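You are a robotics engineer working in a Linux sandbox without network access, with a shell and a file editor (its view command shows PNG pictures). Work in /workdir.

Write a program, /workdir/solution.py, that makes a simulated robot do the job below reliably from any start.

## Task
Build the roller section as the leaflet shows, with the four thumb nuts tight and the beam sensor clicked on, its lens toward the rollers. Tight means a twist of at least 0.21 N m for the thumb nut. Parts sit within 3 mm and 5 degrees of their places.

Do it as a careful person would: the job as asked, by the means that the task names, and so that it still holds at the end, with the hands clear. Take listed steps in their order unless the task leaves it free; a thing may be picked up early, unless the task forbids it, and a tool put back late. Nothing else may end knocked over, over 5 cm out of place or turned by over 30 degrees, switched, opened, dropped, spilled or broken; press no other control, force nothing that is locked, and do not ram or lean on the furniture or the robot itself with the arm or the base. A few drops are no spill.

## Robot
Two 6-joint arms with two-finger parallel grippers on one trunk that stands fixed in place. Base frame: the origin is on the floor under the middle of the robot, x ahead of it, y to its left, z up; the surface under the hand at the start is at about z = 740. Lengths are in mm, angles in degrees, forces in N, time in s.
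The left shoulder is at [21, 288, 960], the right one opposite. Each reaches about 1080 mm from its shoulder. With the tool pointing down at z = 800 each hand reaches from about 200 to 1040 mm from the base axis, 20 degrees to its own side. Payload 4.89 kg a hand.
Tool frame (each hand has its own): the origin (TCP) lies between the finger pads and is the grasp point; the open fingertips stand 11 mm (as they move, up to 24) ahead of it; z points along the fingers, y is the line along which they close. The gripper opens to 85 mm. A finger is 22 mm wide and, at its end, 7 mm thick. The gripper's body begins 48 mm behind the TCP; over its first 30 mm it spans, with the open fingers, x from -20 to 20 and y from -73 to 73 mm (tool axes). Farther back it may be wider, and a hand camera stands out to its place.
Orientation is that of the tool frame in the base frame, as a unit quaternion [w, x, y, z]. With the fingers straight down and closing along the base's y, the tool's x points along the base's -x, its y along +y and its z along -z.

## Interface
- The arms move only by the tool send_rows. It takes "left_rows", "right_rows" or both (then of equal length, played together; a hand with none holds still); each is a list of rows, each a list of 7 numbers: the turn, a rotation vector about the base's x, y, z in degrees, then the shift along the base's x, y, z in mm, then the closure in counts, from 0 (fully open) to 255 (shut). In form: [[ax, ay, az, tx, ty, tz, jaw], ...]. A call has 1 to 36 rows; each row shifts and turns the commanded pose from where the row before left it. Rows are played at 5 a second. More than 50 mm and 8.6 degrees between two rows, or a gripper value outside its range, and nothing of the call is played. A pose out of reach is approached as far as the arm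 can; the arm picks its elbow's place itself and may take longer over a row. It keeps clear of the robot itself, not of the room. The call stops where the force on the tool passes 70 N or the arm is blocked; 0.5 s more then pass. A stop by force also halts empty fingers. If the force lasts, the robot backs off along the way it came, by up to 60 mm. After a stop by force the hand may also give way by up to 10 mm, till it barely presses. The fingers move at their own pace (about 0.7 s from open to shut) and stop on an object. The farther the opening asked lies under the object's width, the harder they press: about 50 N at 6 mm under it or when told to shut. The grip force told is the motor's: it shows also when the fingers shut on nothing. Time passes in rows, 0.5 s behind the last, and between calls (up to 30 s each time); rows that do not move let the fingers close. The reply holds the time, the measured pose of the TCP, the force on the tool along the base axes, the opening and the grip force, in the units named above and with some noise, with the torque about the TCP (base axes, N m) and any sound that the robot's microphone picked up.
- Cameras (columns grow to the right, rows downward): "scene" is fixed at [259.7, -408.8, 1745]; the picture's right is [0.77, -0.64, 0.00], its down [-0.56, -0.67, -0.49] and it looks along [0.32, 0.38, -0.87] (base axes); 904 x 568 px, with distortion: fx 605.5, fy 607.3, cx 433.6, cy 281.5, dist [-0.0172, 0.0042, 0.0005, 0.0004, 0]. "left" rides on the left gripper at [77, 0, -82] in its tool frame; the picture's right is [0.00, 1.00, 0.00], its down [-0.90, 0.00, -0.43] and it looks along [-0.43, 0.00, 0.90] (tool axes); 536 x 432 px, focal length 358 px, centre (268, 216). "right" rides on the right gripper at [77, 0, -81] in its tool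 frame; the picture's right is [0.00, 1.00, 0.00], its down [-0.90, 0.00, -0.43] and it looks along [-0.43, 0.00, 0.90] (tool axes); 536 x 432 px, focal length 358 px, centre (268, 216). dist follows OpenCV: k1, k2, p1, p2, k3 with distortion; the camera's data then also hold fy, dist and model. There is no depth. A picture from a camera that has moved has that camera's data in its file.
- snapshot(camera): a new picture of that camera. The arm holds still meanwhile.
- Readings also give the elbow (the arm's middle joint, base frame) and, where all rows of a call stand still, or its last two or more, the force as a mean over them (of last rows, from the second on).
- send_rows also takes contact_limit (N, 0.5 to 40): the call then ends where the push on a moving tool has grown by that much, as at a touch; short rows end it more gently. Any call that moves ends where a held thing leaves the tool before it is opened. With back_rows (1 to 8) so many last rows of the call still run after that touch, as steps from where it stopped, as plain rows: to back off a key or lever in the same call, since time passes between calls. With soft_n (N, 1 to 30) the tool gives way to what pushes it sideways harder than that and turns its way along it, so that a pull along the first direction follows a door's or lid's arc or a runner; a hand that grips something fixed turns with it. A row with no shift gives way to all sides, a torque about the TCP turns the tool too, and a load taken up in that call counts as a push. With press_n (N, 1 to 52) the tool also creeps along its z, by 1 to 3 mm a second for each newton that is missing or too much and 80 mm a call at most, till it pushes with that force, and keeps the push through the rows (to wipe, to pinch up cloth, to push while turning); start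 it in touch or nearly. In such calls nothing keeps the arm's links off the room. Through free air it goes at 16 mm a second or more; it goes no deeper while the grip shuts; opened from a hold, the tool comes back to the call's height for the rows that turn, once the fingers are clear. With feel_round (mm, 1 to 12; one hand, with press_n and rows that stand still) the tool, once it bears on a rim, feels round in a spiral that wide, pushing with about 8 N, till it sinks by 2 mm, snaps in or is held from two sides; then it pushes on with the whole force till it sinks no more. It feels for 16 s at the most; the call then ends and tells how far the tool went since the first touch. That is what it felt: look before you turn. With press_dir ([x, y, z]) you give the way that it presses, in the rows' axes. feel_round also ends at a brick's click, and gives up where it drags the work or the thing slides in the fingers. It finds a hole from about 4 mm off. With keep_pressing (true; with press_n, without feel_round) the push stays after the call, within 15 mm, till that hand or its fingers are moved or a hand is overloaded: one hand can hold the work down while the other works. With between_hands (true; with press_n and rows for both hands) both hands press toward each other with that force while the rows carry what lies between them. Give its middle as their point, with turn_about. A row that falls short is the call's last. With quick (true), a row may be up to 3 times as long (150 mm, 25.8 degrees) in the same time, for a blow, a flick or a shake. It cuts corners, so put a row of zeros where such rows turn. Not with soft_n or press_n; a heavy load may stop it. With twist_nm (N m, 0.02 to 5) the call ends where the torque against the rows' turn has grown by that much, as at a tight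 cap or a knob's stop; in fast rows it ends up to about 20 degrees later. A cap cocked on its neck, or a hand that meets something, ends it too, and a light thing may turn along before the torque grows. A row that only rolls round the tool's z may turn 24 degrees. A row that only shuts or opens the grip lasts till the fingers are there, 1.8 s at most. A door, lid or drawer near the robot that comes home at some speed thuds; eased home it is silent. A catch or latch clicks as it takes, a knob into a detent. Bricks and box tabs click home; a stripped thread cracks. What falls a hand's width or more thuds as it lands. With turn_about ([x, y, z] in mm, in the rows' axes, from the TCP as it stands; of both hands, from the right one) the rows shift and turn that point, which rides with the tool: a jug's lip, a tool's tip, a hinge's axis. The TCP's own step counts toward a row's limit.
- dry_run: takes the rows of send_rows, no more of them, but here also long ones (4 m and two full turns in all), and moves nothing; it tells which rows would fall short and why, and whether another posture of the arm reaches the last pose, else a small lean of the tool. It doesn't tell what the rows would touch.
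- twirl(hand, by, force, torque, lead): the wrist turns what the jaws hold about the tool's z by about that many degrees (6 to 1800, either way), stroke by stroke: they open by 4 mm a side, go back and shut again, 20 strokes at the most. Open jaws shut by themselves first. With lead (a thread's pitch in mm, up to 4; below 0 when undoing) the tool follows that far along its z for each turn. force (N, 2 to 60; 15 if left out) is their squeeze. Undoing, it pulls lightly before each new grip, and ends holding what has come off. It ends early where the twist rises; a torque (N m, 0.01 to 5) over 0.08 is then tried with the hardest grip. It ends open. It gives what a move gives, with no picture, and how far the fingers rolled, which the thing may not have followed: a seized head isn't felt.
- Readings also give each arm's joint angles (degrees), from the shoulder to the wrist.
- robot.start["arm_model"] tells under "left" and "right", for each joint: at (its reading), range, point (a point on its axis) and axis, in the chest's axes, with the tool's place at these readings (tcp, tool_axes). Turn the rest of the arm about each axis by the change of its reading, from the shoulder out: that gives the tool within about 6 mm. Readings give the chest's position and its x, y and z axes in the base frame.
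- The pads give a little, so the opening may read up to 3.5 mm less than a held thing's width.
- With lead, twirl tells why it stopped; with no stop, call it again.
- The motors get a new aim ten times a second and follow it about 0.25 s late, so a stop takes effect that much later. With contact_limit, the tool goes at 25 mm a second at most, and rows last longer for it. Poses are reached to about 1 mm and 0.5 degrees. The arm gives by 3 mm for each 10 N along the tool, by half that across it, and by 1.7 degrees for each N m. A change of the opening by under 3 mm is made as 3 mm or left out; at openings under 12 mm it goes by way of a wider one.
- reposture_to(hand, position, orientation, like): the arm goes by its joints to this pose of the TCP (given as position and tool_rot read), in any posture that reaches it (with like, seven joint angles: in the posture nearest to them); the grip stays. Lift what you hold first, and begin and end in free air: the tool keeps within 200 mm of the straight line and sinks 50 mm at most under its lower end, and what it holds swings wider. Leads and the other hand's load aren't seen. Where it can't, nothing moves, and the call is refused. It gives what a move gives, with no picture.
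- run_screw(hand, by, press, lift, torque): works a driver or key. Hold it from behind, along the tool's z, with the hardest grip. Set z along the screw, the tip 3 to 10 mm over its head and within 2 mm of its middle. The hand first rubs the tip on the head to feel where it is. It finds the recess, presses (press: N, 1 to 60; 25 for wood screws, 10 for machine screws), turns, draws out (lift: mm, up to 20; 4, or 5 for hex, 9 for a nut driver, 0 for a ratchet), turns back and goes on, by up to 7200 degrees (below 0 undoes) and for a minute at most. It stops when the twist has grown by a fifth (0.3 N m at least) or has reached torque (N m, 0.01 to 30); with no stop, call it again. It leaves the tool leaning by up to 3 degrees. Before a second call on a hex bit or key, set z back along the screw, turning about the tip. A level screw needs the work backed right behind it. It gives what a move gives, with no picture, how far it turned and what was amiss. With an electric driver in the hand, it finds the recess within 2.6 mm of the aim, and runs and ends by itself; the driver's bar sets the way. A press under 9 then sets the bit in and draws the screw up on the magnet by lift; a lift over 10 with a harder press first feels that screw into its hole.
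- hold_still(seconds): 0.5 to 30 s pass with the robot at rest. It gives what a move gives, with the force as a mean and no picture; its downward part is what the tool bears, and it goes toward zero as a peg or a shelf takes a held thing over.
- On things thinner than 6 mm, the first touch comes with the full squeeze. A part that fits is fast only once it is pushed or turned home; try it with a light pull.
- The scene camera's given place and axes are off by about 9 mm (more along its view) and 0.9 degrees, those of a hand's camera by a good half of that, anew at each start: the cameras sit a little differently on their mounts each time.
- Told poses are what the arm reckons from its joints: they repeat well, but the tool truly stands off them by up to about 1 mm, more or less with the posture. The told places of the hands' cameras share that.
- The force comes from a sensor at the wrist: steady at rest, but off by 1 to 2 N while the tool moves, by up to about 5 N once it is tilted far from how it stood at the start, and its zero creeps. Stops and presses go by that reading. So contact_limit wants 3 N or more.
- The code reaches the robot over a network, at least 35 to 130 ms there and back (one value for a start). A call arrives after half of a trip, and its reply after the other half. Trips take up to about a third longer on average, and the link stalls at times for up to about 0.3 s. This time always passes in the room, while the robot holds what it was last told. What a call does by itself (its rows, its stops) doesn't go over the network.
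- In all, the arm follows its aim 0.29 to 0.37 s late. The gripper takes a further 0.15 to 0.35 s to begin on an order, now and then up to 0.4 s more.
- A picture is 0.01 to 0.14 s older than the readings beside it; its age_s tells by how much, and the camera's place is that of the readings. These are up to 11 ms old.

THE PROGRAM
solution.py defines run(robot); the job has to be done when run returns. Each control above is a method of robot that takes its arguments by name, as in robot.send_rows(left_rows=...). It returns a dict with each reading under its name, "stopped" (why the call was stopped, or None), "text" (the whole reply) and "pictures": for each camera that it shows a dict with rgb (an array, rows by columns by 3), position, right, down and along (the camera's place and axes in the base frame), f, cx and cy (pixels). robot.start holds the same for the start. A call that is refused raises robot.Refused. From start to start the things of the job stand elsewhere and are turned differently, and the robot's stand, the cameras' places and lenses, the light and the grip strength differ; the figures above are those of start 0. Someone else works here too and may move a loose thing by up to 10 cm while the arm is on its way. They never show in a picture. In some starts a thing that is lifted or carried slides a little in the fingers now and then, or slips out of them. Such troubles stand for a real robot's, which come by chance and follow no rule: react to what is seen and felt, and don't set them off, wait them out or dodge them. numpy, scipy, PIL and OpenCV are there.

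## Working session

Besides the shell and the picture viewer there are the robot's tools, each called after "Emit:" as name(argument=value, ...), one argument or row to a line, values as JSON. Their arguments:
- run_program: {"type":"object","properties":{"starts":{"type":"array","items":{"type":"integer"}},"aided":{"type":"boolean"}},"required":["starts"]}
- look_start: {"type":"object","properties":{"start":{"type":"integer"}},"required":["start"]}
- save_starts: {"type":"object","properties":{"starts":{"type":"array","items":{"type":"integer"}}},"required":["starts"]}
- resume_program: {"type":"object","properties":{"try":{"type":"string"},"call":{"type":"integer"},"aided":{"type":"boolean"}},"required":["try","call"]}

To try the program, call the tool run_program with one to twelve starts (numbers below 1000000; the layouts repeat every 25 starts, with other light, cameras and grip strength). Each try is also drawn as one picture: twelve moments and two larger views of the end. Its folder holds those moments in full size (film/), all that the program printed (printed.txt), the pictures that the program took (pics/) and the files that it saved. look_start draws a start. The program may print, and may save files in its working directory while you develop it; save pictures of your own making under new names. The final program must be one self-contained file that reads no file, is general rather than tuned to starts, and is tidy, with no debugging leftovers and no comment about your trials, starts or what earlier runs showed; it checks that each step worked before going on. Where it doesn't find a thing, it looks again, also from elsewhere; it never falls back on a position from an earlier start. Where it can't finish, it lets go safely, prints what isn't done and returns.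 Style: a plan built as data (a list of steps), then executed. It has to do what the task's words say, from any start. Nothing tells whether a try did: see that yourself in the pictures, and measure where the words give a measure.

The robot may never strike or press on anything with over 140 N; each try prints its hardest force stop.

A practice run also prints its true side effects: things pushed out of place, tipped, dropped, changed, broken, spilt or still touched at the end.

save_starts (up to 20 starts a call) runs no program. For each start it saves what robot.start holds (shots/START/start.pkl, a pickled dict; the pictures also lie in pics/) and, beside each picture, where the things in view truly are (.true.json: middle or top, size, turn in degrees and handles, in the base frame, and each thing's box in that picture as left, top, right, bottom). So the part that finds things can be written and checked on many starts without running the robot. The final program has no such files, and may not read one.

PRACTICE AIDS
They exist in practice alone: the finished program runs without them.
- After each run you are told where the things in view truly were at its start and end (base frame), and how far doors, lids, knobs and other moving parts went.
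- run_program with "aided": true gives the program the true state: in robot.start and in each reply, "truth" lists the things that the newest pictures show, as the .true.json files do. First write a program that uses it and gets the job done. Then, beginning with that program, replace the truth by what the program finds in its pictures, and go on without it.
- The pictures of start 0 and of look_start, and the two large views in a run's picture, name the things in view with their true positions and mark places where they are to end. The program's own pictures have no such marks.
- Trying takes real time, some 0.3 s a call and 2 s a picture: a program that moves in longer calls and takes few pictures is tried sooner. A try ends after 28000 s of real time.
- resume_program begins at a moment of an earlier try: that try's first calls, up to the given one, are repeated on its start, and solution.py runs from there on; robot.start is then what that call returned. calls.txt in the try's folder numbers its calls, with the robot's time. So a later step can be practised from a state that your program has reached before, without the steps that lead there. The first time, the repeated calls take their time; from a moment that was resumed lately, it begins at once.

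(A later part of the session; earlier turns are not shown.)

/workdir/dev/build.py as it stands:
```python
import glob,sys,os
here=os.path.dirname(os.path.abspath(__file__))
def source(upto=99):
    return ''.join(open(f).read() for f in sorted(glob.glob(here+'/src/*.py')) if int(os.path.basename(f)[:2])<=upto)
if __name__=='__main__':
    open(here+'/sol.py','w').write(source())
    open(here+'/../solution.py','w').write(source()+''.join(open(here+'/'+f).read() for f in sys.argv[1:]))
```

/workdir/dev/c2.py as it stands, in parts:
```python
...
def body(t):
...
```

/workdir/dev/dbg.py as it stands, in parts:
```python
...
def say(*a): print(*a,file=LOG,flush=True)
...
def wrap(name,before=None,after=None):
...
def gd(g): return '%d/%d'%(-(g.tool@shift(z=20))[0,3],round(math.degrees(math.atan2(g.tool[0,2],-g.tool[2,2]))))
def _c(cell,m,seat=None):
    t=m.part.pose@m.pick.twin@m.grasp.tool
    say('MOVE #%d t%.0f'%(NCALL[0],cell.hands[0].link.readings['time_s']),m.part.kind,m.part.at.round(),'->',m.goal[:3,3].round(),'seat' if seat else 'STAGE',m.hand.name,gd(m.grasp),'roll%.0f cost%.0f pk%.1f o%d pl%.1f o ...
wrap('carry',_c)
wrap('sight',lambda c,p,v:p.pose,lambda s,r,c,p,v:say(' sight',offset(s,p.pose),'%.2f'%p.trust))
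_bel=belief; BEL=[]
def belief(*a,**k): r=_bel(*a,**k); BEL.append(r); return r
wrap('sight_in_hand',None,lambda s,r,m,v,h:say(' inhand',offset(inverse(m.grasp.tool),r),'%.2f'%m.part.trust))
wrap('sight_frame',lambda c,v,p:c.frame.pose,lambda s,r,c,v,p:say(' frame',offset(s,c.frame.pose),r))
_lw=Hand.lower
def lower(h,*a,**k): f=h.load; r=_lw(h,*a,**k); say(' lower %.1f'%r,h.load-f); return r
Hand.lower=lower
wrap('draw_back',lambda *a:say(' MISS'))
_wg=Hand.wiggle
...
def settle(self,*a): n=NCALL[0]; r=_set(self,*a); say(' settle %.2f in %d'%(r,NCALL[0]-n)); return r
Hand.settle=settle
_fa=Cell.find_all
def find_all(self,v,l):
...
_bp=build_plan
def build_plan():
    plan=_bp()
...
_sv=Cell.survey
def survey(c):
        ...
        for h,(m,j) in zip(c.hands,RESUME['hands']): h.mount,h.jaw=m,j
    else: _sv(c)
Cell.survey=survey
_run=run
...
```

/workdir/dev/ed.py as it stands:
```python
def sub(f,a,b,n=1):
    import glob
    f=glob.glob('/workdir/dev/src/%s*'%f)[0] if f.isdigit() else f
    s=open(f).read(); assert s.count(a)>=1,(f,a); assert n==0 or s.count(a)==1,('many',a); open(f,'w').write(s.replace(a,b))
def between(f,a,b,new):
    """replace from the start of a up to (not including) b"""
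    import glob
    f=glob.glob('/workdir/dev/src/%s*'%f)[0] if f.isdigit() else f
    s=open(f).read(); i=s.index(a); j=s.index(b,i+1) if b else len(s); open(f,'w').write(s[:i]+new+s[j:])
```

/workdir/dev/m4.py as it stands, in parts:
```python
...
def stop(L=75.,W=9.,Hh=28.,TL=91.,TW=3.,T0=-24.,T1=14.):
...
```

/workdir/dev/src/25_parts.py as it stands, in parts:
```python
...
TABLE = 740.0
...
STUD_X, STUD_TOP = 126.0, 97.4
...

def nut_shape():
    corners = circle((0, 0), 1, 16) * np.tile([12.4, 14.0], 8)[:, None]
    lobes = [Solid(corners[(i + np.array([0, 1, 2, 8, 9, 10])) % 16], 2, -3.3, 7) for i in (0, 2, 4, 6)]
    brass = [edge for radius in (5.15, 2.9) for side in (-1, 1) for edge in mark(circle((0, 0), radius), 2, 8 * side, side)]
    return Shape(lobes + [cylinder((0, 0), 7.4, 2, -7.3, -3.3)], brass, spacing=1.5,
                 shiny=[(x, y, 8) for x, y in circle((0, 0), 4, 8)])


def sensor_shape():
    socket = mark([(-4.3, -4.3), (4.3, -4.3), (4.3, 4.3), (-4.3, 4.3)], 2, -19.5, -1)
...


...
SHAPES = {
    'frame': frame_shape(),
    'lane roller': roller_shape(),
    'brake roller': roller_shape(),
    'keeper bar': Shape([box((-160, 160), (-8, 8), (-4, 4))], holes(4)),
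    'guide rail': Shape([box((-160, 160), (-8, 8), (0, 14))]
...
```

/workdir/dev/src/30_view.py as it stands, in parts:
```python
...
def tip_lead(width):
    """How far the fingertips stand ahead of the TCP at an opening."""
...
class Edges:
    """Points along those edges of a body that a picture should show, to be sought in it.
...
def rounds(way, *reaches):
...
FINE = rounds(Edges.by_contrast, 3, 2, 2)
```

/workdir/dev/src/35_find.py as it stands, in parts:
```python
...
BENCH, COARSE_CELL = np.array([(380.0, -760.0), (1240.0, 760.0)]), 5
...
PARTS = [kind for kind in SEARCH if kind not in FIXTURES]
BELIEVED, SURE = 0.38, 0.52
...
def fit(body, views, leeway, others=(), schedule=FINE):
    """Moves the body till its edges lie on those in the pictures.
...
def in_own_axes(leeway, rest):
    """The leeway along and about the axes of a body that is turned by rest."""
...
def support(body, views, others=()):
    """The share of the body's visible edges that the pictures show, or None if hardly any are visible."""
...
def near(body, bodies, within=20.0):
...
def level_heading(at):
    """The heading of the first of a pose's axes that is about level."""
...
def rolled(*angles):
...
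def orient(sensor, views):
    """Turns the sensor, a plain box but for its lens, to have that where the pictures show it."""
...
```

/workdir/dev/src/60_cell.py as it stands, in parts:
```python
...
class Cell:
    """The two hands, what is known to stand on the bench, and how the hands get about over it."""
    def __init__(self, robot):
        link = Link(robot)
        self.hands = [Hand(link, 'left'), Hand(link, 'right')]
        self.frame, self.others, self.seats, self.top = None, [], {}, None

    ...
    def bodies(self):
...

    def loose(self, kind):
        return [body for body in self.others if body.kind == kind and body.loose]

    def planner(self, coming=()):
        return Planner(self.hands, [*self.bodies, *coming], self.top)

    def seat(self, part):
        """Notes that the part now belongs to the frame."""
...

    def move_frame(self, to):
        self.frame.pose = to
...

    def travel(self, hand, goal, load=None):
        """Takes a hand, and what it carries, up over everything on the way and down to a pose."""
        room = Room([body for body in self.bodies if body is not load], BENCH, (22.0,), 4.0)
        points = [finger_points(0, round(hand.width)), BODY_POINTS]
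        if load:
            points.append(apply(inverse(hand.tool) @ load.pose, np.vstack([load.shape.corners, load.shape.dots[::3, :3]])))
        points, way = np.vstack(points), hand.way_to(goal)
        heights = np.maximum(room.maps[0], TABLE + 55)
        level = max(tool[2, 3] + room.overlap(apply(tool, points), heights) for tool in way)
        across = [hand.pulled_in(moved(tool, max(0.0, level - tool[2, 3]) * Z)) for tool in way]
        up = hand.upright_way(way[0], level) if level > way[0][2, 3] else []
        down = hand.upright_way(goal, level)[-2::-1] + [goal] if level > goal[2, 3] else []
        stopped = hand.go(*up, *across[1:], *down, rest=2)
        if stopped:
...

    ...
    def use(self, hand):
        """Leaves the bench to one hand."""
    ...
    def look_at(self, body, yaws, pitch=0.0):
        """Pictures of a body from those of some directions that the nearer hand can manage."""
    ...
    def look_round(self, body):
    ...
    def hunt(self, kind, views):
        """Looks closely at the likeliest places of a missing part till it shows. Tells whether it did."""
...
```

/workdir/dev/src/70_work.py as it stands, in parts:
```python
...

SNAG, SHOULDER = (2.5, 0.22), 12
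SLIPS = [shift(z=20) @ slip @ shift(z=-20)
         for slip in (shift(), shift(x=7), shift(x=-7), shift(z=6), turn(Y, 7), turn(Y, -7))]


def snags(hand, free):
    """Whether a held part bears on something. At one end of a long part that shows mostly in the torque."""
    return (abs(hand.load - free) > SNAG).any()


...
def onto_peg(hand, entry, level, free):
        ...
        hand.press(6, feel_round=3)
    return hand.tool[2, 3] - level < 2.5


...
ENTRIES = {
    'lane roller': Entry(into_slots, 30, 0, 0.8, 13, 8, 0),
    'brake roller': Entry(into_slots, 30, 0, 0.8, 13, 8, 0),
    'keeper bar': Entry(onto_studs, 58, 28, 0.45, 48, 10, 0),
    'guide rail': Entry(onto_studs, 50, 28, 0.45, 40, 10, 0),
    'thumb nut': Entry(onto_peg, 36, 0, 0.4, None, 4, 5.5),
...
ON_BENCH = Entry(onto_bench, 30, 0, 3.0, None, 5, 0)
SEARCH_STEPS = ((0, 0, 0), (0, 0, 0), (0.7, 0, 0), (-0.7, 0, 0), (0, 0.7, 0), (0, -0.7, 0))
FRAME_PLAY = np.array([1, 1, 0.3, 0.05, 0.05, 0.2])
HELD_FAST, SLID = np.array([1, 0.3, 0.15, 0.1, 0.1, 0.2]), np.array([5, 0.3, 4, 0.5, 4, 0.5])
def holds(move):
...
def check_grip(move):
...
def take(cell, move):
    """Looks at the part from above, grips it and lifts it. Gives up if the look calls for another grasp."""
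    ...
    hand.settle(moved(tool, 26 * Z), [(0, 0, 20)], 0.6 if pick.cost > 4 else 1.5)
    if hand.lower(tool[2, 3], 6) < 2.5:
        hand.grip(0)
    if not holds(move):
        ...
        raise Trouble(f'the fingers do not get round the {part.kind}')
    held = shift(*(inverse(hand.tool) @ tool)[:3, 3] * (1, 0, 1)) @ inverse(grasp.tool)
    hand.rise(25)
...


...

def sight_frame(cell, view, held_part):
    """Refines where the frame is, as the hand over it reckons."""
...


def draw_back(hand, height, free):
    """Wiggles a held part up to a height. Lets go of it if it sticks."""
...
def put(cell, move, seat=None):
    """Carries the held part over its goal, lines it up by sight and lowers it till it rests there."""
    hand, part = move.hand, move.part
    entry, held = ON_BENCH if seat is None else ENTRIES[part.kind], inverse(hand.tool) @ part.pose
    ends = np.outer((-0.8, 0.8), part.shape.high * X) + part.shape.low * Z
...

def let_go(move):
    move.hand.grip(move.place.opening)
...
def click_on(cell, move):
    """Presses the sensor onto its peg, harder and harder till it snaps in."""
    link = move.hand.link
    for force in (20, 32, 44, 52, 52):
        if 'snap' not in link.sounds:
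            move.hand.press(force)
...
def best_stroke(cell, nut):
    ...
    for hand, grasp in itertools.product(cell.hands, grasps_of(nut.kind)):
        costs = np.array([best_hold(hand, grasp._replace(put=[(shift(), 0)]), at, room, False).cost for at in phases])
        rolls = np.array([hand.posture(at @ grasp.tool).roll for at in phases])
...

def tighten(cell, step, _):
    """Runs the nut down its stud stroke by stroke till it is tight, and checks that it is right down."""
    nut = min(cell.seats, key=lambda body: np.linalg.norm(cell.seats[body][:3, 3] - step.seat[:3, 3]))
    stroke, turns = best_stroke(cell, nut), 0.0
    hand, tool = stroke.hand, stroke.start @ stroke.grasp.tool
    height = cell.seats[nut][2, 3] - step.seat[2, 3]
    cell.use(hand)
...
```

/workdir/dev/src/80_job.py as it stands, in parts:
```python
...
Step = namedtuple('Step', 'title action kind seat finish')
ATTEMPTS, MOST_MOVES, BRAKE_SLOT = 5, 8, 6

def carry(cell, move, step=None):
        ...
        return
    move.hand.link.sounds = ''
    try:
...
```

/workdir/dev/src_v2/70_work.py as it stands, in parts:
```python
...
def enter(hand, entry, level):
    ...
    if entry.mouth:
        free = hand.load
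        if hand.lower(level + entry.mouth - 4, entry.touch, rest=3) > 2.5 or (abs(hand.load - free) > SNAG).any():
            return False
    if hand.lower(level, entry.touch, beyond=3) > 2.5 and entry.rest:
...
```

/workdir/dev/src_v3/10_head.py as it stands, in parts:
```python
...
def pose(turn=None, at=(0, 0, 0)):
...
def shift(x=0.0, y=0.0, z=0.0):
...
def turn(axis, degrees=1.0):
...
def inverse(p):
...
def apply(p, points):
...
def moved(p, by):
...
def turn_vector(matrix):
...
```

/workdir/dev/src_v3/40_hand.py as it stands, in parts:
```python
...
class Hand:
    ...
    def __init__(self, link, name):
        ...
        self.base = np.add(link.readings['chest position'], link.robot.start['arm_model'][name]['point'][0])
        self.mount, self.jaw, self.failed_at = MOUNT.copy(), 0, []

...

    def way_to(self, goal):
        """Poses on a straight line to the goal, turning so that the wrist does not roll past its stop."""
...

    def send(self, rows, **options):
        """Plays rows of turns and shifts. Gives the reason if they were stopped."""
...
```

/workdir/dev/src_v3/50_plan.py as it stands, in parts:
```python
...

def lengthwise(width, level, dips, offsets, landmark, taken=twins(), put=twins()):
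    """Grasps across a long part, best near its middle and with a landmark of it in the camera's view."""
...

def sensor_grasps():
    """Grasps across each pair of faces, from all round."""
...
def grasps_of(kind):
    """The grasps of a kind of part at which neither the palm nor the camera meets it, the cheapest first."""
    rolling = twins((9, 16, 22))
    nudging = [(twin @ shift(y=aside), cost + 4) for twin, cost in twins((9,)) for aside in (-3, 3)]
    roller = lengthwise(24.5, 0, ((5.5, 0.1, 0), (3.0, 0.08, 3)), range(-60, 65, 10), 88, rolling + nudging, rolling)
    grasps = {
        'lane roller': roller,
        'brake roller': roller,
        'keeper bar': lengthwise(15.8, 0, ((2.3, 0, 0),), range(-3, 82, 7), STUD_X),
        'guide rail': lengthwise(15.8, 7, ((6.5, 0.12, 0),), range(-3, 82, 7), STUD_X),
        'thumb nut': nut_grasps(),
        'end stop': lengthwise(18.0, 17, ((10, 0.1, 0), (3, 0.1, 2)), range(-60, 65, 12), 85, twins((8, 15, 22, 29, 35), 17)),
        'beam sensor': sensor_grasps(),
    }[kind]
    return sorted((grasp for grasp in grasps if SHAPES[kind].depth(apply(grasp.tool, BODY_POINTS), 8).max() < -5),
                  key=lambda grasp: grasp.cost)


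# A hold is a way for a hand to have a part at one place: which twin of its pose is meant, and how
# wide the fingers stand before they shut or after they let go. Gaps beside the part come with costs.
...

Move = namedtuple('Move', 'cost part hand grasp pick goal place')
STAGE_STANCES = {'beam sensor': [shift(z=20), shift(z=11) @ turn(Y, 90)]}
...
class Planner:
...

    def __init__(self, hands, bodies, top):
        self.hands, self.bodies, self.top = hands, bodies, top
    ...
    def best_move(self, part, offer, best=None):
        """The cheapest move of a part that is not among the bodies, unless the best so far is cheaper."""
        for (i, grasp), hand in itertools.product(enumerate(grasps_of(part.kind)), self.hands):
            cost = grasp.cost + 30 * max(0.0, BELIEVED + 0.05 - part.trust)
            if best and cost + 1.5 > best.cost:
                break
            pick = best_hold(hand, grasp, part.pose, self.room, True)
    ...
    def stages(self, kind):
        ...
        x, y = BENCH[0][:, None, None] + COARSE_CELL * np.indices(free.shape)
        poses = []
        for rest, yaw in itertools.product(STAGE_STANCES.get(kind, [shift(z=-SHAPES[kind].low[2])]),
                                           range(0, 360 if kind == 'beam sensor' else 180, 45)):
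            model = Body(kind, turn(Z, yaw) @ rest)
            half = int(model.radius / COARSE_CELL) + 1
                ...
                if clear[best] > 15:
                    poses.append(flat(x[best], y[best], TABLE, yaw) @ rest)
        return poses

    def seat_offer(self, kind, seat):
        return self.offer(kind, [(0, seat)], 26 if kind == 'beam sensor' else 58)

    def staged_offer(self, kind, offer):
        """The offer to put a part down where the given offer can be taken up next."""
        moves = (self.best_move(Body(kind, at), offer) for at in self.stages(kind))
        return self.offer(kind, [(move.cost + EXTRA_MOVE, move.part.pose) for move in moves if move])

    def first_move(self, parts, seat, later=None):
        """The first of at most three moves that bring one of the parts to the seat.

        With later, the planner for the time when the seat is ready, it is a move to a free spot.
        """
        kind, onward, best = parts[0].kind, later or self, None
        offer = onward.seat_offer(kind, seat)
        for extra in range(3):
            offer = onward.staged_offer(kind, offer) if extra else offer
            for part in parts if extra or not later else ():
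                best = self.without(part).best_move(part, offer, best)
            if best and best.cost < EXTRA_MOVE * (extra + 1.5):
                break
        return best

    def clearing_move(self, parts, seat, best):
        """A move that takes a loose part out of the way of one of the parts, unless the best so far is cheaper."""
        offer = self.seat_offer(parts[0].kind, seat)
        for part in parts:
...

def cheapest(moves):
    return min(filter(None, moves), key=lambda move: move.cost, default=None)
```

```bash
cd /workdir/dev; python3 - <<'E'
from ed import *
between('25',"def nut_shape","def sensor_shape",'''def nut_shape():
    corners = circle((0, 0), 1, 16) * np.tile([12.4, 14.0], 8)[:, None]
    lobes = [Solid(corners[(i + np.array([0, 1, 2, 8, 9, 10])) % 16], 2, -3.3, 7) for i in (0, 2, 4, 6)]
    hub, bush = cylinder((0, 0), 7.4, 2, -7.3, -3.3), Solid(circle((0, 0), 2, 4), 2, -8, 8, edged=False)
    rings = [mark(circle((0, 0), radius), 2, 8 * side, side) for radius in (5.15, 2.9) for side in (-1, 1)]
    return Shape([*lobes, hub, bush], sum(rings, []), spacing=1.5, shiny=[(x, y, 8) for x, y in circle((0, 0), 4, 8)])


''')
sub('40',"self.mount, self.jaw, self.failed_at = MOUNT.copy(), 0, []","self.mount, self.jaw, self.held, self.failed_at = MOUNT.copy(), 0, None, []")
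between('40',"    def way_to","    def send",'''    def way_to(self, goal, via=()):
        """Poses on straight lines by some spots to the goal, turning so that the wrist does not roll past its stop."""
        start, ways = self.tool, []
        spots = np.array([start[:2, 3], *via, goal[:2, 3]])
        marks = np.r_[0, np.cumsum(np.linalg.norm(np.diff(spots, axis=0), axis=1) + 1e-3)]
        shortest = (heading(goal[:3, 1]) - heading(start[:3, 1]) + 180) % 360 - 180
        for spin in (shortest, shortest - math.copysign(360, shortest)):
            lean, climb = turn_vector(inverse(turn(Z, spin) @ start) @ goal), goal[2, 3] - start[2, 3]
            count = math.ceil(max(math.hypot(marks[-1], climb) / 40, (abs(spin) + np.linalg.norm(lean)) / 7.5))
            ways.append([pose((turn(Z, t * spin) @ start @ turn(lean, t))[:3, :3],
                              [*(np.interp(t * marks[-1], marks, line) for line in spots.T), start[2, 3] + t * climb])
                         for t in np.linspace(0, 1, count + 1)])
        return min(ways, key=lambda way: np.abs(np.diff([self.posture(tool).roll for tool in way])).sum() + len(way))

''')
between('50',"def lengthwise","def sensor_grasps",'''def lengthwise(width, level, dips, offsets, landmark, taken, put=twins()):
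    """Grasps across a long part, best near its middle and with a landmark of it in the camera's view."""
    grasps, pitches = [], (0, 12, 24, 32, 40, 48, -15, -28, -36, -44, -52)
    for (dip, dip_per_degree, cost), along, pitch in itertools.product(dips, offsets, pitches):
        tool = pinch((-along, 0, level), pitch, dip + dip_per_degree * abs(pitch), width)
        _, down, ahead = apply(inverse(tool @ MOUNT), (-landmark, 0, level))
        unseen = ramp(-heading((ahead, down)), 24, 33)
        cost += 0.03 * abs(along) + 5 * unseen + (0.05 if pitch > 0 else -0.09) * pitch
        grasps.append(Grasp(tool, width, cost, taken, put))
    return grasps


def overturned(rolls, width, level, dip, landmark):
    """Grasps of a long part that lies rolled over, about a line at a level of its own, by one of some angles."""
    grasps = lengthwise(width, 0, ((dip, 0, 2), (dip - 3.5, 0, 6)), (-35, 0, 35, 53, 67), landmark, twins((11, 22), level))
    return [grasp._replace(tool=shift(z=level) @ roll @ grasp.tool) for roll in rolled(*rolls) for grasp in grasps]


def roller_grasps():
    """Grasps across the barrel and, for a roller that lies between others, across an end of the axle."""
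    rolling = twins((9, 16, 22))
    nudging = [(twin @ shift(y=aside), cost + 4) for twin, cost in twins((9,)) for aside in (-3, 3)]
    return (lengthwise(24.5, 0, ((5.5, 0.1, 0), (3.0, 0.08, 3)), range(-60, 65, 10), 88, rolling + nudging, rolling)
            + lengthwise(7.8, 0, ((6, 0, 16), (2, 0, 18)), (-89, 89), 0, twins((9,))))


def nut_grasps():
    """Grasps from the top, from below and from the rim, and slanting ones that serve from the rim and one face."""
    flats = [(turn(Z, 45 * i), 0) for i in range(8)]
    askew = flats + [(turn(Z, 45 * i + angle), 4) for i in range(8) for angle in (-13, 13)]
    width, edge = 25.9, turn(Y, -90)
    tools = [(pinch((0, 0, 2), pitch, 6 + 0.045 * pitch, width), 0.08 * pitch) for pitch in (0, 10, 19, 28, 35)]
    tools += [(turn(X, 180) @ pinch((0, 0, -2), pitch, 4.5, width), 1 + 0.08 * abs(pitch)) for pitch in (0, 15, 28, -22)]
    tools += [(edge @ flat(1.8 + aside, 0, 0, yaw) @ pinch((0, 0, 0), pitch, 8, width), 2 + 0.4 * abs(aside) + 0.08 * pitch)
              for aside, yaw, pitch in itertools.product((0, -7, 7), (0, 180), (0, 22))]
    for face, (yaw, pitch) in itertools.product(rolled(0, 180), ((0, 35), (180, -47), (180, -54))):
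        lean = math.radians(abs(pitch))
        tip = (11.5 - 11 * math.cos(lean), 0, 11 * math.sin(lean) - 6.8)
        tools.append((face @ pointing(tip, yaw, pitch) @ shift(z=-tip_lead(width)), 5))
    faces = [Grasp(edge @ turn(Z, yaw) @ pinch((0, 0, 0), 0, 7, 16), 15.8, 6, flats, flats) for yaw in (90, -90)]
    return [Grasp(tool, width, cost, askew, flats) for tool, cost in tools] + faces


''')
between('50',"    rolling = twins((9, 16, 22))\n    nudging = [(twin @ shift(y=aside), cost + 4) for twin, cost in twins((9,)) for aside in (-3, 3)]\n    roller =","    return sorted((grasp",'''    grasps = {
        'lane roller': roller_grasps,
        'brake roller': roller_grasps,
        'keeper bar': lambda: (lengthwise(15.8, 0, ((2.3, 0, 0),), range(-3, 82, 7), STUD_X, twins((11, 22)))
                               + overturned((90, -90), 7.8, 0, 6.3, STUD_X)),
        'guide rail': lambda: (lengthwise(15.8, 7, ((6.5, 0.12, 0),), range(-3, 82, 7), STUD_X, twins((11, 22), 7))
                               + overturned((90, -90), 13.8, 7, 6.3, STUD_X) + overturned((180,), 15.8, 7, 5.3, STUD_X)),
        'thumb nut': nut_grasps,
        'end stop': lambda: (lengthwise(18.0, 17, ((10, 0.1, 0), (3, 0.1, 2)), range(-60, 65, 12), 85,
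                                        twins((8, 15, 22, 29, 35), 17))
                             + overturned((90, -90), 55.0, 0, 7, 85) + overturned((180,), 18.0, -17, 10, 85)),
        'beam sensor': sensor_grasps,
    }[kind]()
''')
between('50',"Move = namedtuple","    def __init__(self, hands",'''# A move takes a part to a goal, where it is let go or where the other hand relays it. A drag draws a part
# along under the shut fingers.
Move = namedtuple('Move', 'cost part hand grasp pick goal place')
Relay = namedtuple('Relay', 'hand grasp twin')
Drag = namedtuple('Drag', 'cost part hand tool by goal')
EXTRA_MOVE, TIGHT_PICK = 12.0, 8.0
MEETING, MEETING_ROOM, RELAY_GAP = (640, 0, TABLE + 190), 18, 10
MOST_TILT = {'beam sensor': 26, 'thumb nut': 37}


def stage_turns(kind):
    """The ways up and the headings in which a part may be put down on the bench."""
    long = [(rest, 180) for rest in rolled(*(0,) if kind.endswith('roller') else (0, 90, 180))]
    rests = {'beam sensor': [(shift(), 360), (turn(Y, 90), 360)],
             'thumb nut': [(shift(), 45), (turn(Y, 90), 360), (turn(X, 180), 45)]}.get(kind, long)
    return [turn(Z, yaw) @ rest for rest, span in rests for yaw in range(0, span, 45)]


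def sinks_into(part, by, other):
    """How deep a part would stand in another body after a shift."""
    return other.shape.depth(apply(inverse(other.pose) @ moved(part.pose, by), part.shape.filling), 0).max()


def keep_apart(*holds):
    """Whether two grippers, each given by a part's pose and a grasp of it, leave each other room."""
    first, second = (apply(at @ grasp.tool, np.vstack([finger_points(grasp.width, grasp.width + 2 * RELAY_GAP), BODY_POINTS]))
                     for at, grasp in holds)
    return cKDTree(first).query(second, distance_upper_bound=MEETING_ROOM)[0].min() > MEETING_ROOM


class Planner:
    """Finds moves that bring parts to their seats among the given bodies.

    An offer tells, for a hand and a grasp, the cost of the best goal, that goal and the hold there.
    """

''')
sub('50','''        """The cheapest move of a part that is not among the bodies, unless the best so far is cheaper."""
''','''        """The cheapest move of a part that is not among the bodies, unless the best so far is cheaper."""
        if any(sinks_into(part, rise * Z, other) > 2.5 for other in near(part, self.bodies, 0) if other.loose
               for rise in (6, 12, 20, 30)):
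            return best
''')
between('50',"        poses = []\n        for rest, yaw","            half =",'''        poses = []
        for rest in stage_turns(kind):
            model = Body(kind, moved(rest, -apply(rest, SHAPES[kind].corners)[:, 2].min() * Z))
''')
sub('50',"poses.append(flat(x[best], y[best], TABLE, yaw) @ rest)","poses.append(moved(model.pose, (x[best], y[best], TABLE)))")
between('50',"    def seat_offer","    def staged_offer",'''    def seat_offer(self, kind, seat):
        return self.offer(kind, [(0, seat)], MOST_TILT.get(kind, 58))

    def stage_offer(self, kind, cost=0.0, or_else=()):
        return self.offer(kind, [*or_else, *((cost, at) for at in self.stages(kind))])

    def relay_offer(self, kind):
        """The offer to pass a long part to the other hand, which then has it a quarter turn nearer to upright."""
        def leaning_in(hand, tool):
            return hand.strain(tool) if -tool[2, 2] > 0.5 and -hand.side * tool[1, 2] > 0.5 else math.inf

        def best_goal(hand, i):
            giving, taker = grasps_of(kind)[i], next(other for other in self.hands if other is not hand)
            best = (math.inf, None, None)
            for (twin, _), yaw, roll in itertools.product(twins(), (0, 180), rolled(45, 135, 225, 315)):
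                at = flat(*MEETING, yaw) @ roll
                first = 2 * EXTRA_MOVE + leaning_in(hand, at @ giving.tool)
                for grasp in itertools.takewhile(lambda grasp: first + grasp.cost < best[0], grasps_of(kind)):
                    if grasp.tool[2, 2] < giving.tool[2, 2] - 0.5:
                        cost = first + grasp.cost + leaning_in(taker, at @ twin @ grasp.tool)
                        if cost < best[0] and keep_apart((at, giving), (at @ twin, grasp)):
                            best = (cost, at, Relay(taker, grasp, twin))
            return best
        return best_goal

''')
sub('50',"The first of at most three moves","The first of at most four moves")
sub('50',"for extra in range(3):","for extra in range(4):")
between('50',"    def clearing_move","def cheapest",'''    def relay_move(self, parts):
        """A move that turns over a long part."""
        return cheapest(self.without(part).best_move(part, self.relay_offer(part.kind))
                        for part in parts if part.shape.long and part.pose[2, 2] < 0.8)

    def clearing_move(self, parts, seat, best):
        """A move that takes a loose part out of the way of one of the parts, unless the best so far is cheaper."""
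        offer = self.stage_offer(parts[0].kind, EXTRA_MOVE, [(0, seat)])
        for part in parts:
            for other in near(part, self.bodies, 0):
                planner = self.without(other)
                then = planner.without(part).best_move(part, offer) if other.loose and other not in parts else None
                if then and not (best and best.cost < then.cost + EXTRA_MOVE):
                    best = planner.best_move(other, self.stage_offer(other.kind, then.cost + EXTRA_MOVE / 2), best)
        return best

    def touch(self, part, by):
        """The cost, the hand and the tool pose with which to press on a part that is not among the bodies."""
        best, middle = (math.inf, None, None), np.median(part.shape.filling, 0)
        points = apply(part.pose, part.shape.filling)
        alongs = np.array([0, -0.4, 0.4, -0.8, 0.8] if part.shape.long else [0]) * part.shape.high[0]
        for along, lead, yaw, pitch in itertools.product(alongs, (0, 4, 8), (0, 90, 180, 270), (0, 25, 42)):
            spot = apply(part.pose, middle + along * X) + lead * unit(by)
            spot[2] = points[np.linalg.norm(points[:, :2] - spot[:2], axis=1) < 12, 2].max()
            tool = pointing(spot, heading(by) + yaw, pitch) @ shift(11 * (pitch > 0), 0, -tip_lead(0))
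            for hand in self.hands:
                cost = 0.05 * abs(along) + 0.3 * lead + 0.15 * pitch + (yaw % 180 > 0) + hand.reluctance(tool)
                cost += hand.strain(moved(tool, 25 * Z)) + hand.strain(moved(tool, by))
                for at in (tool, moved(tool, by)):
                    if cost < best[0]:
                        free = self.room.arm_overlap(hand, at) < 0
                        cost += self.room.tightness(apply(at, finger_points(0, 0))) / 4 if free else math.inf
                best = min(best, (cost, hand, tool), key=lambda entry: entry[0])
        return best

    def drag(self, part, best=None):
        """A drag after which the part is easier to grip, unless the best so far is cheaper. A roller rolls half the way."""
        planner, offer, axis = self.without(part), self.stage_offer(part.kind), level_heading(part.pose)
        for length, angle in itertools.product((20, 45), range(0, 360, 45)):
            by = goes = apply(turn(Z, axis + angle), length * X)
            if part.kind.endswith('roller') and angle % 180:
                if length > 20 or angle % 90:
                    continue
                goes = by / 2
            if any(sinks_into(part, share * goes, other) > max(0.0, sinks_into(part, 0, other)) + 0.7
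                   for other in near(part, planner.bodies, length) for share in (0.25, 0.5, 0.75, 1)):
                continue
            cost, hand, tool = planner.touch(part, by)
            cost += EXTRA_MOVE + 0.05 * length
            if cost < (best.cost if best else math.inf):
                then = planner.best_move(Body(part.kind, moved(part.pose, goes)), offer)
                best = cheapest([best, then and Drag(cost + then.cost, part, hand, tool, by, then.part.pose)])
        return best

    def next_move(self, parts, seat):
        best = self.first_move(parts, seat) or self.relay_move(parts)
        if not (best and best.pick.cost < TIGHT_PICK):
            best = self.clearing_move(parts, seat, best)
        for part in parts if not best else ():
            best = self.drag(part, best)
        return best

    def aside_move(self, part):
        return self.without(part).best_move(part, self.stage_offer(part.kind)) or self.drag(part)


''')
# cell
between('60',"    def loose","    def planner",'''    def loose(self, *kinds):
        return [body for body in self.others if body.kind in kinds and body.loose]

    def over_frame(self, part):
        return (np.abs(apply(inverse(self.frame.pose) @ part.pose, part.shape.filling)[:, :2]) < (187, 89)).all(1).any()

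''')
sub('60',"    def move_frame",'''    def seated_at(self, seat):
        return next((part for part, at in self.seats.items() if np.linalg.norm((at - seat)[:3, 3]) < 10), None)

    def forget(self, part):
        self.others = [body for body in self.others if body is not part]
        self.seats.pop(part, None)

    def move_frame''')
sub('60',"    def travel(self",'''    def way_round(self, start, end):
        """Spots by which the shortest way between two points keeps off the rollers."""
        def length(via):
            line = apply(inverse(self.frame.pose), [start, *via, end])[:, :2]
            crosses = (np.abs(np.linspace(line[:-1], line[1:], 40)) < (190, 75)).all(2).sum()
            return np.linalg.norm(np.diff(line, axis=0), axis=1).sum() + 100 * crosses

        corners = apply(self.frame.pose, list(itertools.product((-235, 235), (-120, 120), [0])))
        ways = (via for count in range(3) for via in itertools.permutations(corners, count))
        return [spot[:2] for spot in min(ways, key=length)]

    def travel(self''')
between('60','        """Takes a hand, and what',"        heights = np.max",'''        """Takes a hand, and what it carries, up over everything on the way and down to a pose.

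        A nut is not carried over the rollers, for it would be lost between them.
        """
        room = Room([body for body in self.bodies if body is not load], BENCH, (22.0,), 4.0)
        points, via = [finger_points(0, round(hand.width)), BODY_POINTS], ()
        if load:
            points.append(apply(hand.held, np.vstack([load.shape.corners, load.shape.dots[::3, :3]])))
        if load and load.kind == 'thumb nut':
            via = self.way_round(*((tool @ hand.held)[:3, 3] for tool in (hand.tool, goal)))
        points, way = np.vstack(points), hand.way_to(goal, via)
''')
# work
between('70',"SNAG, SHOULDER","def snags",'''SNAG, SHOULDER = (2.5, 0.22), 12
SLIPS = [shift(z=20) @ slip @ shift(z=-20)
         for slip in (shift(), shift(x=7), shift(x=-7), shift(z=6), turn(Y, 7), turn(Y, -7))]
SLIDES = [side * length for length in range(16, 110, 11) for side in (-1, 1)]


''')
sub('70',"    return hand.tool[2, 3] - level < 2.5\n","    return abs(hand.tool[2, 3] - level) < 2.5\n")
between('70',"    held = shift(*(inverse(hand.tool) @ tool)","def sight_frame",'''    hand.held = shift(*(inverse(hand.tool) @ tool)[:3, 3] * (1, 0, 1)) @ inverse(grasp.tool)
    if cell.over_frame(part):
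        draw_back(hand, tool[2, 3] + 50, free)
    else:
        hand.rise(25)
    check_grip(move)
    return True


def sight_in_hand(move, view):
    """Notes how the part sits in the fingers: about as before, unless the picture shows that it has slid or pivoted.

    Tells whether it sits well enough to be fitted.
    """
    part, held, fits = move.part, move.hand.held, []
    long = part.shape.long
    leeway = SLID if long else in_own_axes(SLID, inverse(move.grasp.tool))
    guesses = [(held, leeway if long else in_own_axes(HELD_FAST, inverse(move.grasp.tool)), 5, 0)]
    guesses += [(slip @ held, leeway, 14, 0.2) for slip in SLIPS]
    guesses += [(held @ shift(slide), leeway, 14, 0.2 + abs(slide) / 1000) for slide in SLIDES if long]
    for guess, leeway, reach, doubt in guesses:
        seen = Body(part.kind, view.tool @ guess)
        fit(seen, [view], leeway, (), rounds(Edges.by_contrast, reach, (reach + 4) // 2, 4) + FINE)
        for _ in range(2 * long):
            fit(seen, [view], leeway, (), rounds(Edges.by_contrast, 5) + FINE)
        fits.append(((support(seen, [view]) or 0) + belief(seen, [view]) - doubt, inverse(view.tool) @ seen.pose))
        if fits[-1][0] > 1.3:
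            break
    part.trust, seen = max(fits, key=lambda entry: entry[0])
    if part.trust > 0.6:
        move.hand.held = seen
    part.pose = view.tool @ move.hand.held
    return part.trust > (1.0 if long else 0.6) and abs(apply(move.grasp.tool @ seen, (0, 0, 0))[0]) < 15


''')
sub('70',"    if hand.lower(tool[2, 3], 6) < 2.5:\n        hand.grip(0)","    free = hand.load\n    if hand.lower(tool[2, 3], 6) < 2.5:\n        hand.grip(0)")
between('70',"    entry, held = ON_BENCH","def let_go",'''    entry = ON_BENCH if seat is None else ENTRIES[part.kind]
    ends = np.outer((-0.8, 0.8), part.shape.high * X) + part.shape.low * Z
    peek = math.copysign(entry.peek, move.goal[:3, 1] @ (hand.base - move.goal[:3, 3])) * move.goal[:3, 1]
    droop = 0.16 * part.shape.high[0] * part.shape.long

    def aim():
        return (move.goal if seat is None else cell.frame.pose @ seat) @ move.place.twin @ inverse(hand.held)

    cell.travel(hand, moved(aim(), entry.hover * Z + peek), part)
    for aside in SEARCH_STEPS:
        free = hand.weigh()
        check_grip(move)
        view = hand.snap()
        sits_well = sight_in_hand(move, view)
        if seat is not None:
            if not sits_well:
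                raise Trouble(f'the {part.kind} sits askew in the fingers')
            sight_frame(cell, view, part)
        above = moved(aim(), entry.hover * Z + aside)
        hand.go(moved(hand.tool, 0.4 * entry.peek * Z), moved(above, (4 + 0.3 * entry.peek) * Z), above, rest=2)
        hand.settle(above, apply(hand.held, ends), entry.tolerance)
        entered = entry.descend(hand, entry, aim()[2, 3] + entry.rest, free)
        check_grip(move)
        if entered:
            part.pose = moved(aim() @ hand.held, entry.rest * Z)
            return
        draw_back(hand, above[2, 3] + droop, free)
        hand.go(moved(hand.tool, peek), rest=2)
    hand.failed_at.append(aim())
    raise Trouble(f'the {part.kind} does not go into its place')


def draw_off(hand, grasp):
    hand.grip(grasp.width + 2 * RELAY_GAP)
    hand.go(hand.tool @ shift(z=-110))


def pass_on(cell, move):
    """Holds the part out to the other hand and leaves it to that. Gives the move as that hand goes on with it."""
    giver, part, (taker, grasp, twin) = move.hand, move.part, move.place
    cell.travel(giver, move.goal @ inverse(giver.held), part)
    check_grip(move)
    sight_in_hand(move, giver.snap())
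    if not keep_apart((giver.tool @ inverse(move.grasp.tool), move.grasp), (part.pose @ twin, grasp), room=MEETING_ROOM / 2):
        raise Trouble(f'the {part.kind} has slid too far in the fingers')
    onward, tool = move._replace(hand=taker, grasp=grasp), part.pose @ twin @ grasp.tool
    taker.set_opening(grasp.width + 2 * RELAY_GAP)
    cell.travel(taker, tool @ shift(z=-110))
    if not (taker.go(tool @ shift(z=-35)) or taker.go(tool, step=4, rest=1, contact_limit=6)):
        taker.grip(0)
    if not holds(onward):
        draw_off(taker, grasp)
        raise Trouble(f'the {taker.name} hand does not get hold of the {part.kind}')
    taker.held = inverse(grasp.tool)
    draw_off(giver, move.grasp)
    return onward


def drag(cell, move):
    """Presses the shut fingers on a part, draws it along and finds it again."""
    hand, part = move.hand, move.part
    cell.use(hand)
    hand.set_opening(0)
    cell.travel(hand, moved(move.tool, 25 * Z))
    hand.failed_at.append(move.tool)
    if hand.lower(move.tool[2, 3], 4, beyond=4) > 4:
        raise Trouble(f'the fingers do not get onto the {part.kind}')
    hand.send([np.zeros(6)] * 4 + [np.r_[0, 0, 0, move.by / 12]] * 12, press_n=DRAG_PRESS, press_dir=[0, 0, -1])
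    hand.rise(45)
    cell.forget(part)
    if not cell.hunt(part.kind, cell.look_round(Body(part.kind, move.goal))):
        raise Trouble(f'the {part.kind} is lost from sight')


''')
sub('70',"FRAME_PLAY =","DRAG_PRESS = 6\nFRAME_PLAY =")
sub('50',"def keep_apart(*holds):","def keep_apart(*holds, room=MEETING_ROOM):")
sub('50',"distance_upper_bound=MEETING_ROOM)[0].min() > MEETING_ROOM","distance_upper_bound=room)[0].min() > room")
sub('70',"at, room, False).cost for at in phases])","at, room, False, MOST_TILT[nut.kind]).cost\n                          for at in phases])")
between('70',"def tighten","    stroke, turns =",'''def run_down(cell, nut, seat):
    """Turns a nut down its stud stroke by stroke till it is tight, and checks that it is right down."""
''')
sub('70',"height = cell.seats[nut][2, 3] - step.seat[2, 3]","height = cell.seats[nut][2, 3] - seat[2, 3]")
between('80',"ATTEMPTS, MOST","def build_plan",'''ATTEMPTS, MOST_MOVES, BRAKE_SLOT = 7, 10, 6


def carry(cell, move, step=None):
    """Makes one move: to the seat of a step, or else to a free spot of the bench.

    After any trouble the part is laid down, if it is still held, and has to be found anew.
    """
    origin = move.part.pose
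    try:
        if isinstance(move, Drag):
            drag(cell, move)
        elif take(cell, move):
            move.hand.link.sounds = ''
            if isinstance(move.place, Relay):
                move, origin = pass_on(cell, move), None
                set_down(cell, move, origin)
            else:
                put(cell, move, step and step.seat)
                if step:
                    step.finish(cell, move)
                    cell.seat(move.part)
                else:
                    let_go(move)
    except Trouble:
        cell.forget(move.part)
        if isinstance(move, Move) and holds(move):
            set_down(cell, move, origin)
        raise


def set_down(cell, move, origin):
    """Lays a held part on a free spot, or else back where it came from."""
    cell.use(move.hand)
    offer = cell.planner().without(move.part).stage_offer(move.part.kind)
    _, goal, place = offer(move.hand, [grasp is move.grasp for grasp in grasps_of(move.part.kind)].index(True))
    if not place and origin is None:
        raise Trouble(f'there is no room to put the {move.part.kind} down')
    move = move._replace(goal=goal, place=place) if place else move._replace(goal=origin, place=move.pick)
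    put(cell, move)
    let_go(move)


def parts_for(cell, step):
    """The loose parts that may serve a step; of these, any that lie on the frame come first."""
    parts = cell.loose(step.kind)
    if not parts:
        raise Trouble(f'no loose {step.kind} is to be seen')
    if step.kind == 'beam sensor':
        lens = parts[0].pose[:3, 1]
        orient(parts[0], cell.look_at(parts[0], heading(lens) + np.array([200, 20]), 10) if abs(lens[2]) < 0.5 else [])
    return list(filter(cell.over_frame, parts)) or parts


def sits_in(cell, part, step):
    """Whether a part that counts as loose has in fact come to rest in the step's seat."""
    miss = inverse(cell.frame.pose @ step.seat) @ part.pose
    if step.finish is click_on and not (miss[0, 0] > 0.99 and 'snap' in cell.link.sounds):
        return False
    aligned = miss[2, 2] > 0.998 and (not part.shape.long or abs(miss[0, 0]) > 0.9997)
    return aligned and np.linalg.norm(miss[:2, 3]) < 2.5 and -2 < miss[2, 3] < ENTRIES[step.kind].rest + 2


def fit_part(cell, step, _):
    """Brings a part to the step's seat, by way of the bench if it needs another grasp or more room."""
    for _ in range(MOST_MOVES):
        parts, goal, planner = parts_for(cell, step), cell.frame.pose @ step.seat, cell.planner()
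        for part in parts:
            if sits_in(cell, part, step):
                return cell.seat(part)
        strays = (part for part in cell.loose(*PARTS) if part not in parts and cell.over_frame(part))
        move = cheapest(map(planner.aside_move, strays)) or planner.next_move(parts, goal)
        if not move:
            raise Trouble(f'no grasp brings a {step.kind} to its place')
        carry(cell, move, step if move.goal is goal else None)
        if not move.part.loose:
            return
    raise Trouble(f'the {step.kind} takes too many moves')


def fetch_early(cell, step, coming):
    """Brings a part out from behind the frame now, if the parts that go on before it would wall it in."""
    before = itertools.takewhile(lambda other: other.kind != step.kind, (s for s in coming if s.action is fit_part))
    later = cell.planner([Body(other.kind, cell.frame.pose @ other.seat) for other in before])
    parts, goal = cell.loose(step.kind), cell.frame.pose @ step.seat
    move = later.first_move(parts, goal) if parts else None
    if parts and not (move and move.pick.cost < 6):
        move = cell.planner().first_move(parts, goal, later) or cell.planner().relay_move(parts)
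        if move:
            carry(cell, move)


def tighten(cell, step, coming):
    """Tightens the nut in the step's seat. After any trouble it has to be found, and maybe put on, anew."""
    if not cell.seated_at(step.seat):
        fit_part(cell, step, coming)
    nut = cell.seated_at(step.seat)
    try:
        run_down(cell, nut, step.seat)
    except Trouble:
        cell.forget(nut)
        raise


''')
sub('60',"""        link = Link(robot)
        self.hands = [Hand(link, 'left'), Hand(link, 'right')]""","""        self.link = Link(robot)
        self.hands = [Hand(self.link, 'left'), Hand(self.link, 'right')]""")
sub('80',"move.hand.link.sounds = ''","cell.link.sounds = ''")
sub('70',"    link = move.hand.link\n","")
sub('70',"not in link.sounds","not in cell.link.sounds",0)

# debug layer
sub('dbg.py',"""    t=m.part.pose@m.pick.twin@m.grasp.tool
""","""    if isinstance(m,Drag): return say('DRAG #%d'%NCALL[0],m.part.kind,m.part.at.round(),'by',m.by.round(),m.hand.name,'tool',m.tool[:3,3].round(),m.tool[:3,2],'cost%.0f'%m.cost)
    t=m.part.pose@m.pick.twin@m.grasp.tool
    if isinstance(m.place,Relay): return say('RELAY #%d'%NCALL[0],m.part.kind,m.part.at.round(),'up',m.part.pose[2,:3],m.hand.name,gd(m.grasp),'->',gd(m.place.grasp),'cost%.0f pk%.1f'%(m.cost,m.pick.cost))
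""")
sub('dbg.py',"'seat' if seat else 'STAGE',","'seat' if seat else 'STAGE up %s %s'%(m.part.pose[2,:3].round(1),m.goal[2,:3].round(1)),")
between('dbg.py',"wrap('sight',","wrap('sight_frame'","""wrap('confirm',lambda p,v,k:p.pose,lambda s,r,p,v,k:(len(v)==1 or p.trust<BELIEVED) and say(' sight',p.kind[:5],offset(s,p.pose),'%.2f'%p.trust))
wrap('sight_in_hand',None,lambda s,r,m,v:say(' inhand',offset(inverse(m.grasp.tool),m.hand.held),'%.2f'%m.part.trust,r))
wrap('find_anywhere',lambda *a:time.process_time(),lambda s,r,v,k,kn:say(' anywhere',k,len(v),*['| %s %s %.2f'%(b.at.round(),b.pose[2,:3].round(1),b.trust) for b in (r or [])[:2]],'%.0fs'%(time.process_time()-s)))
wrap('set_down',lambda *a:say(' SET DOWN'))
""")
sub('dbg.py',"wrap('draw_back',lambda *a:say(' MISS'))","wrap('draw_back',lambda *a:say(' DRAW BACK'))")
between('dbg.py',"_fa=Cell.find_all","_ci=","")
sub('dbg.py',"    else: _sv(c)\n","""    else:
        _sv(c); say('FOUND #%d'%NCALL[0],'short',list(filter(c.missing,PARTS)),'frame',c.frame.at,round(heading(c.frame.pose[:3,0]),2),'low',[(b.kind[:5],float('%.2f'%b.trust)) for b in c.others if b.trust<.45 and b.loose])
""")
E
python3 build.py dbg.py; python3 lint.py; cat pp.sh; cat p1.py 2>/dev/null | head -40
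```

```text
unused q in __init__
unused facing in mark
unused level in holes
unused corners in nut_shape
unused layer in chart
unused points in best_views
unused body in near
unused within in near
unused sink in wiggle
unused level in twins
unused grasps in overturned
unused askew in nut_grasps
unused edge in nut_grasps
unused width in sensor_grasps
unused cost in sensor_grasps
unused axes in sensor_grasps
unused skews in sensor_grasps
unused body in without
unused kinds in loose
unused places in sweep
unused pitch in look_at
unused target in calibrate_cameras
unused room in best_stroke
attr? part sum 519
long lines 23 of 2171
export OMP_NUM_THREADS=1 OPENBLAS_NUM_THREADS=1; python3 p1.py "${1:-range(10)}" > /tmp/o1 & python3 p1.py "${2:-range(10,20)}" > /tmp/o2; wait; cat /tmp/o1 /tmp/o2
from ds import *
exec(source(59))
np.set_printoptions(precision=1, suppress=True, linewidth=170)
M=pickle.load(open('mounts.pkl','rb'))
R=pickle.load(open('found.pkl','rb'))
class Rb: pass
TOPS=pickle.load(open('tops.pkl','rb'))
def world(s):
    rb=Rb(); rb.start=pickle.load(open(f'../shots/{s}/start.pkl','rb')); link=Link(rb)
    B=[Body('frame',M[s,'left','f'])]+[Body(r[1],r[4]) for r in R if r[0]==s]
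    for t in truth(s):
        if t['name']=='lane roller' and min(np.linalg.norm(b.at-t['centre']) for b in B)>10: B.append(Body('lane roller',flat(*t['centre'],t['yaw'])))
    return [Hand(link,'left'),Hand(link,'right')],B
SEATS=[('lane roller',flat(x,0,36,90)) for i,x in enumerate(SLOTS) if i!=5]+[('brake roller',flat(SLOTS[5],0,36,90))]
SEATS+=[(k,flat(0,y,z,0)) for k,z in(('keeper bar',50),('guide rail',68)) for y in(SIDE_Y,-SIDE_Y)]
SEATS+=[('thumb nut',flat(x,y,90,0)) for x in(-126,126) for y in(SIDE_Y,-SIDE_Y)]+[('end stop',flat(174,0,43.5,90)),('beam sensor',flat(-177,84.5,66,180))]
def gd(g): return '%d/%d'%(-(g.tool@shift(z=20))[0,3],round(math.degrees(math.atan2(g.tool[0,2],-g.tool[2,2]))))
if __name__=='__main__':
  for s in eval(sys.argv[1]):
    H,B=world(s); F=B[0].pose; out=[]; t0=time.time()
    bench=TOPS[s]
    def do(m,tag):
        t=m.part.pose@m.pick.twin@m.grasp.tool
        if (m.cost>9 or tag) and not(tag=='stage ' and 'beam' in m.part.kind and m.pick.cost<4): out.append('%s%s %.0f(%s %s pk%.0f o%d pl%.0f)'%(tag,m.part.kind[:4],m.cost,m.hand.name[0],gd(m.grasp) if 'beam' not in m.part.kind else 'w%d t%d'%(m.grasp.width,math.degrees(math.acos(-t[2,2]))),m.pick.cost,m.pick.opening,m.place.cost)+(str(m.goal[:2,3].round()) if tag else ''))
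        m.part.pose=m.goal
    for n,(kind,seat) in enumerate(SEATS):
        if n==8:
            for j in (16,17):
                k=SEATS[j][0]; goal=F@SEATS[j][1]; part=[b for b in B if b.kind==k]
                later=Planner(H,B+[Body(a,F@b) for a,b in SEATS[8:j]],bench)
                m=later.first_move(part,goal)
                if not m or m.pick.cost>6:
                    m=Planner(H,B,bench).first_move(part,goal,later)
                    if m: do(m,'early ')
                    else: out.append('NOEARLY '+k)
        goal=F@seat
        for it in range(5):
            loose=[b for b in B if b.kind==kind and b.loose]; pl=Planner(H,B,bench)
            m=pl.next_move(loose,goal)
            if not m: out.append('NO %s %s'%(kind[:4],loose[0].at.round())); loose[0].pose=goal; loose[0].loose=False; break
```

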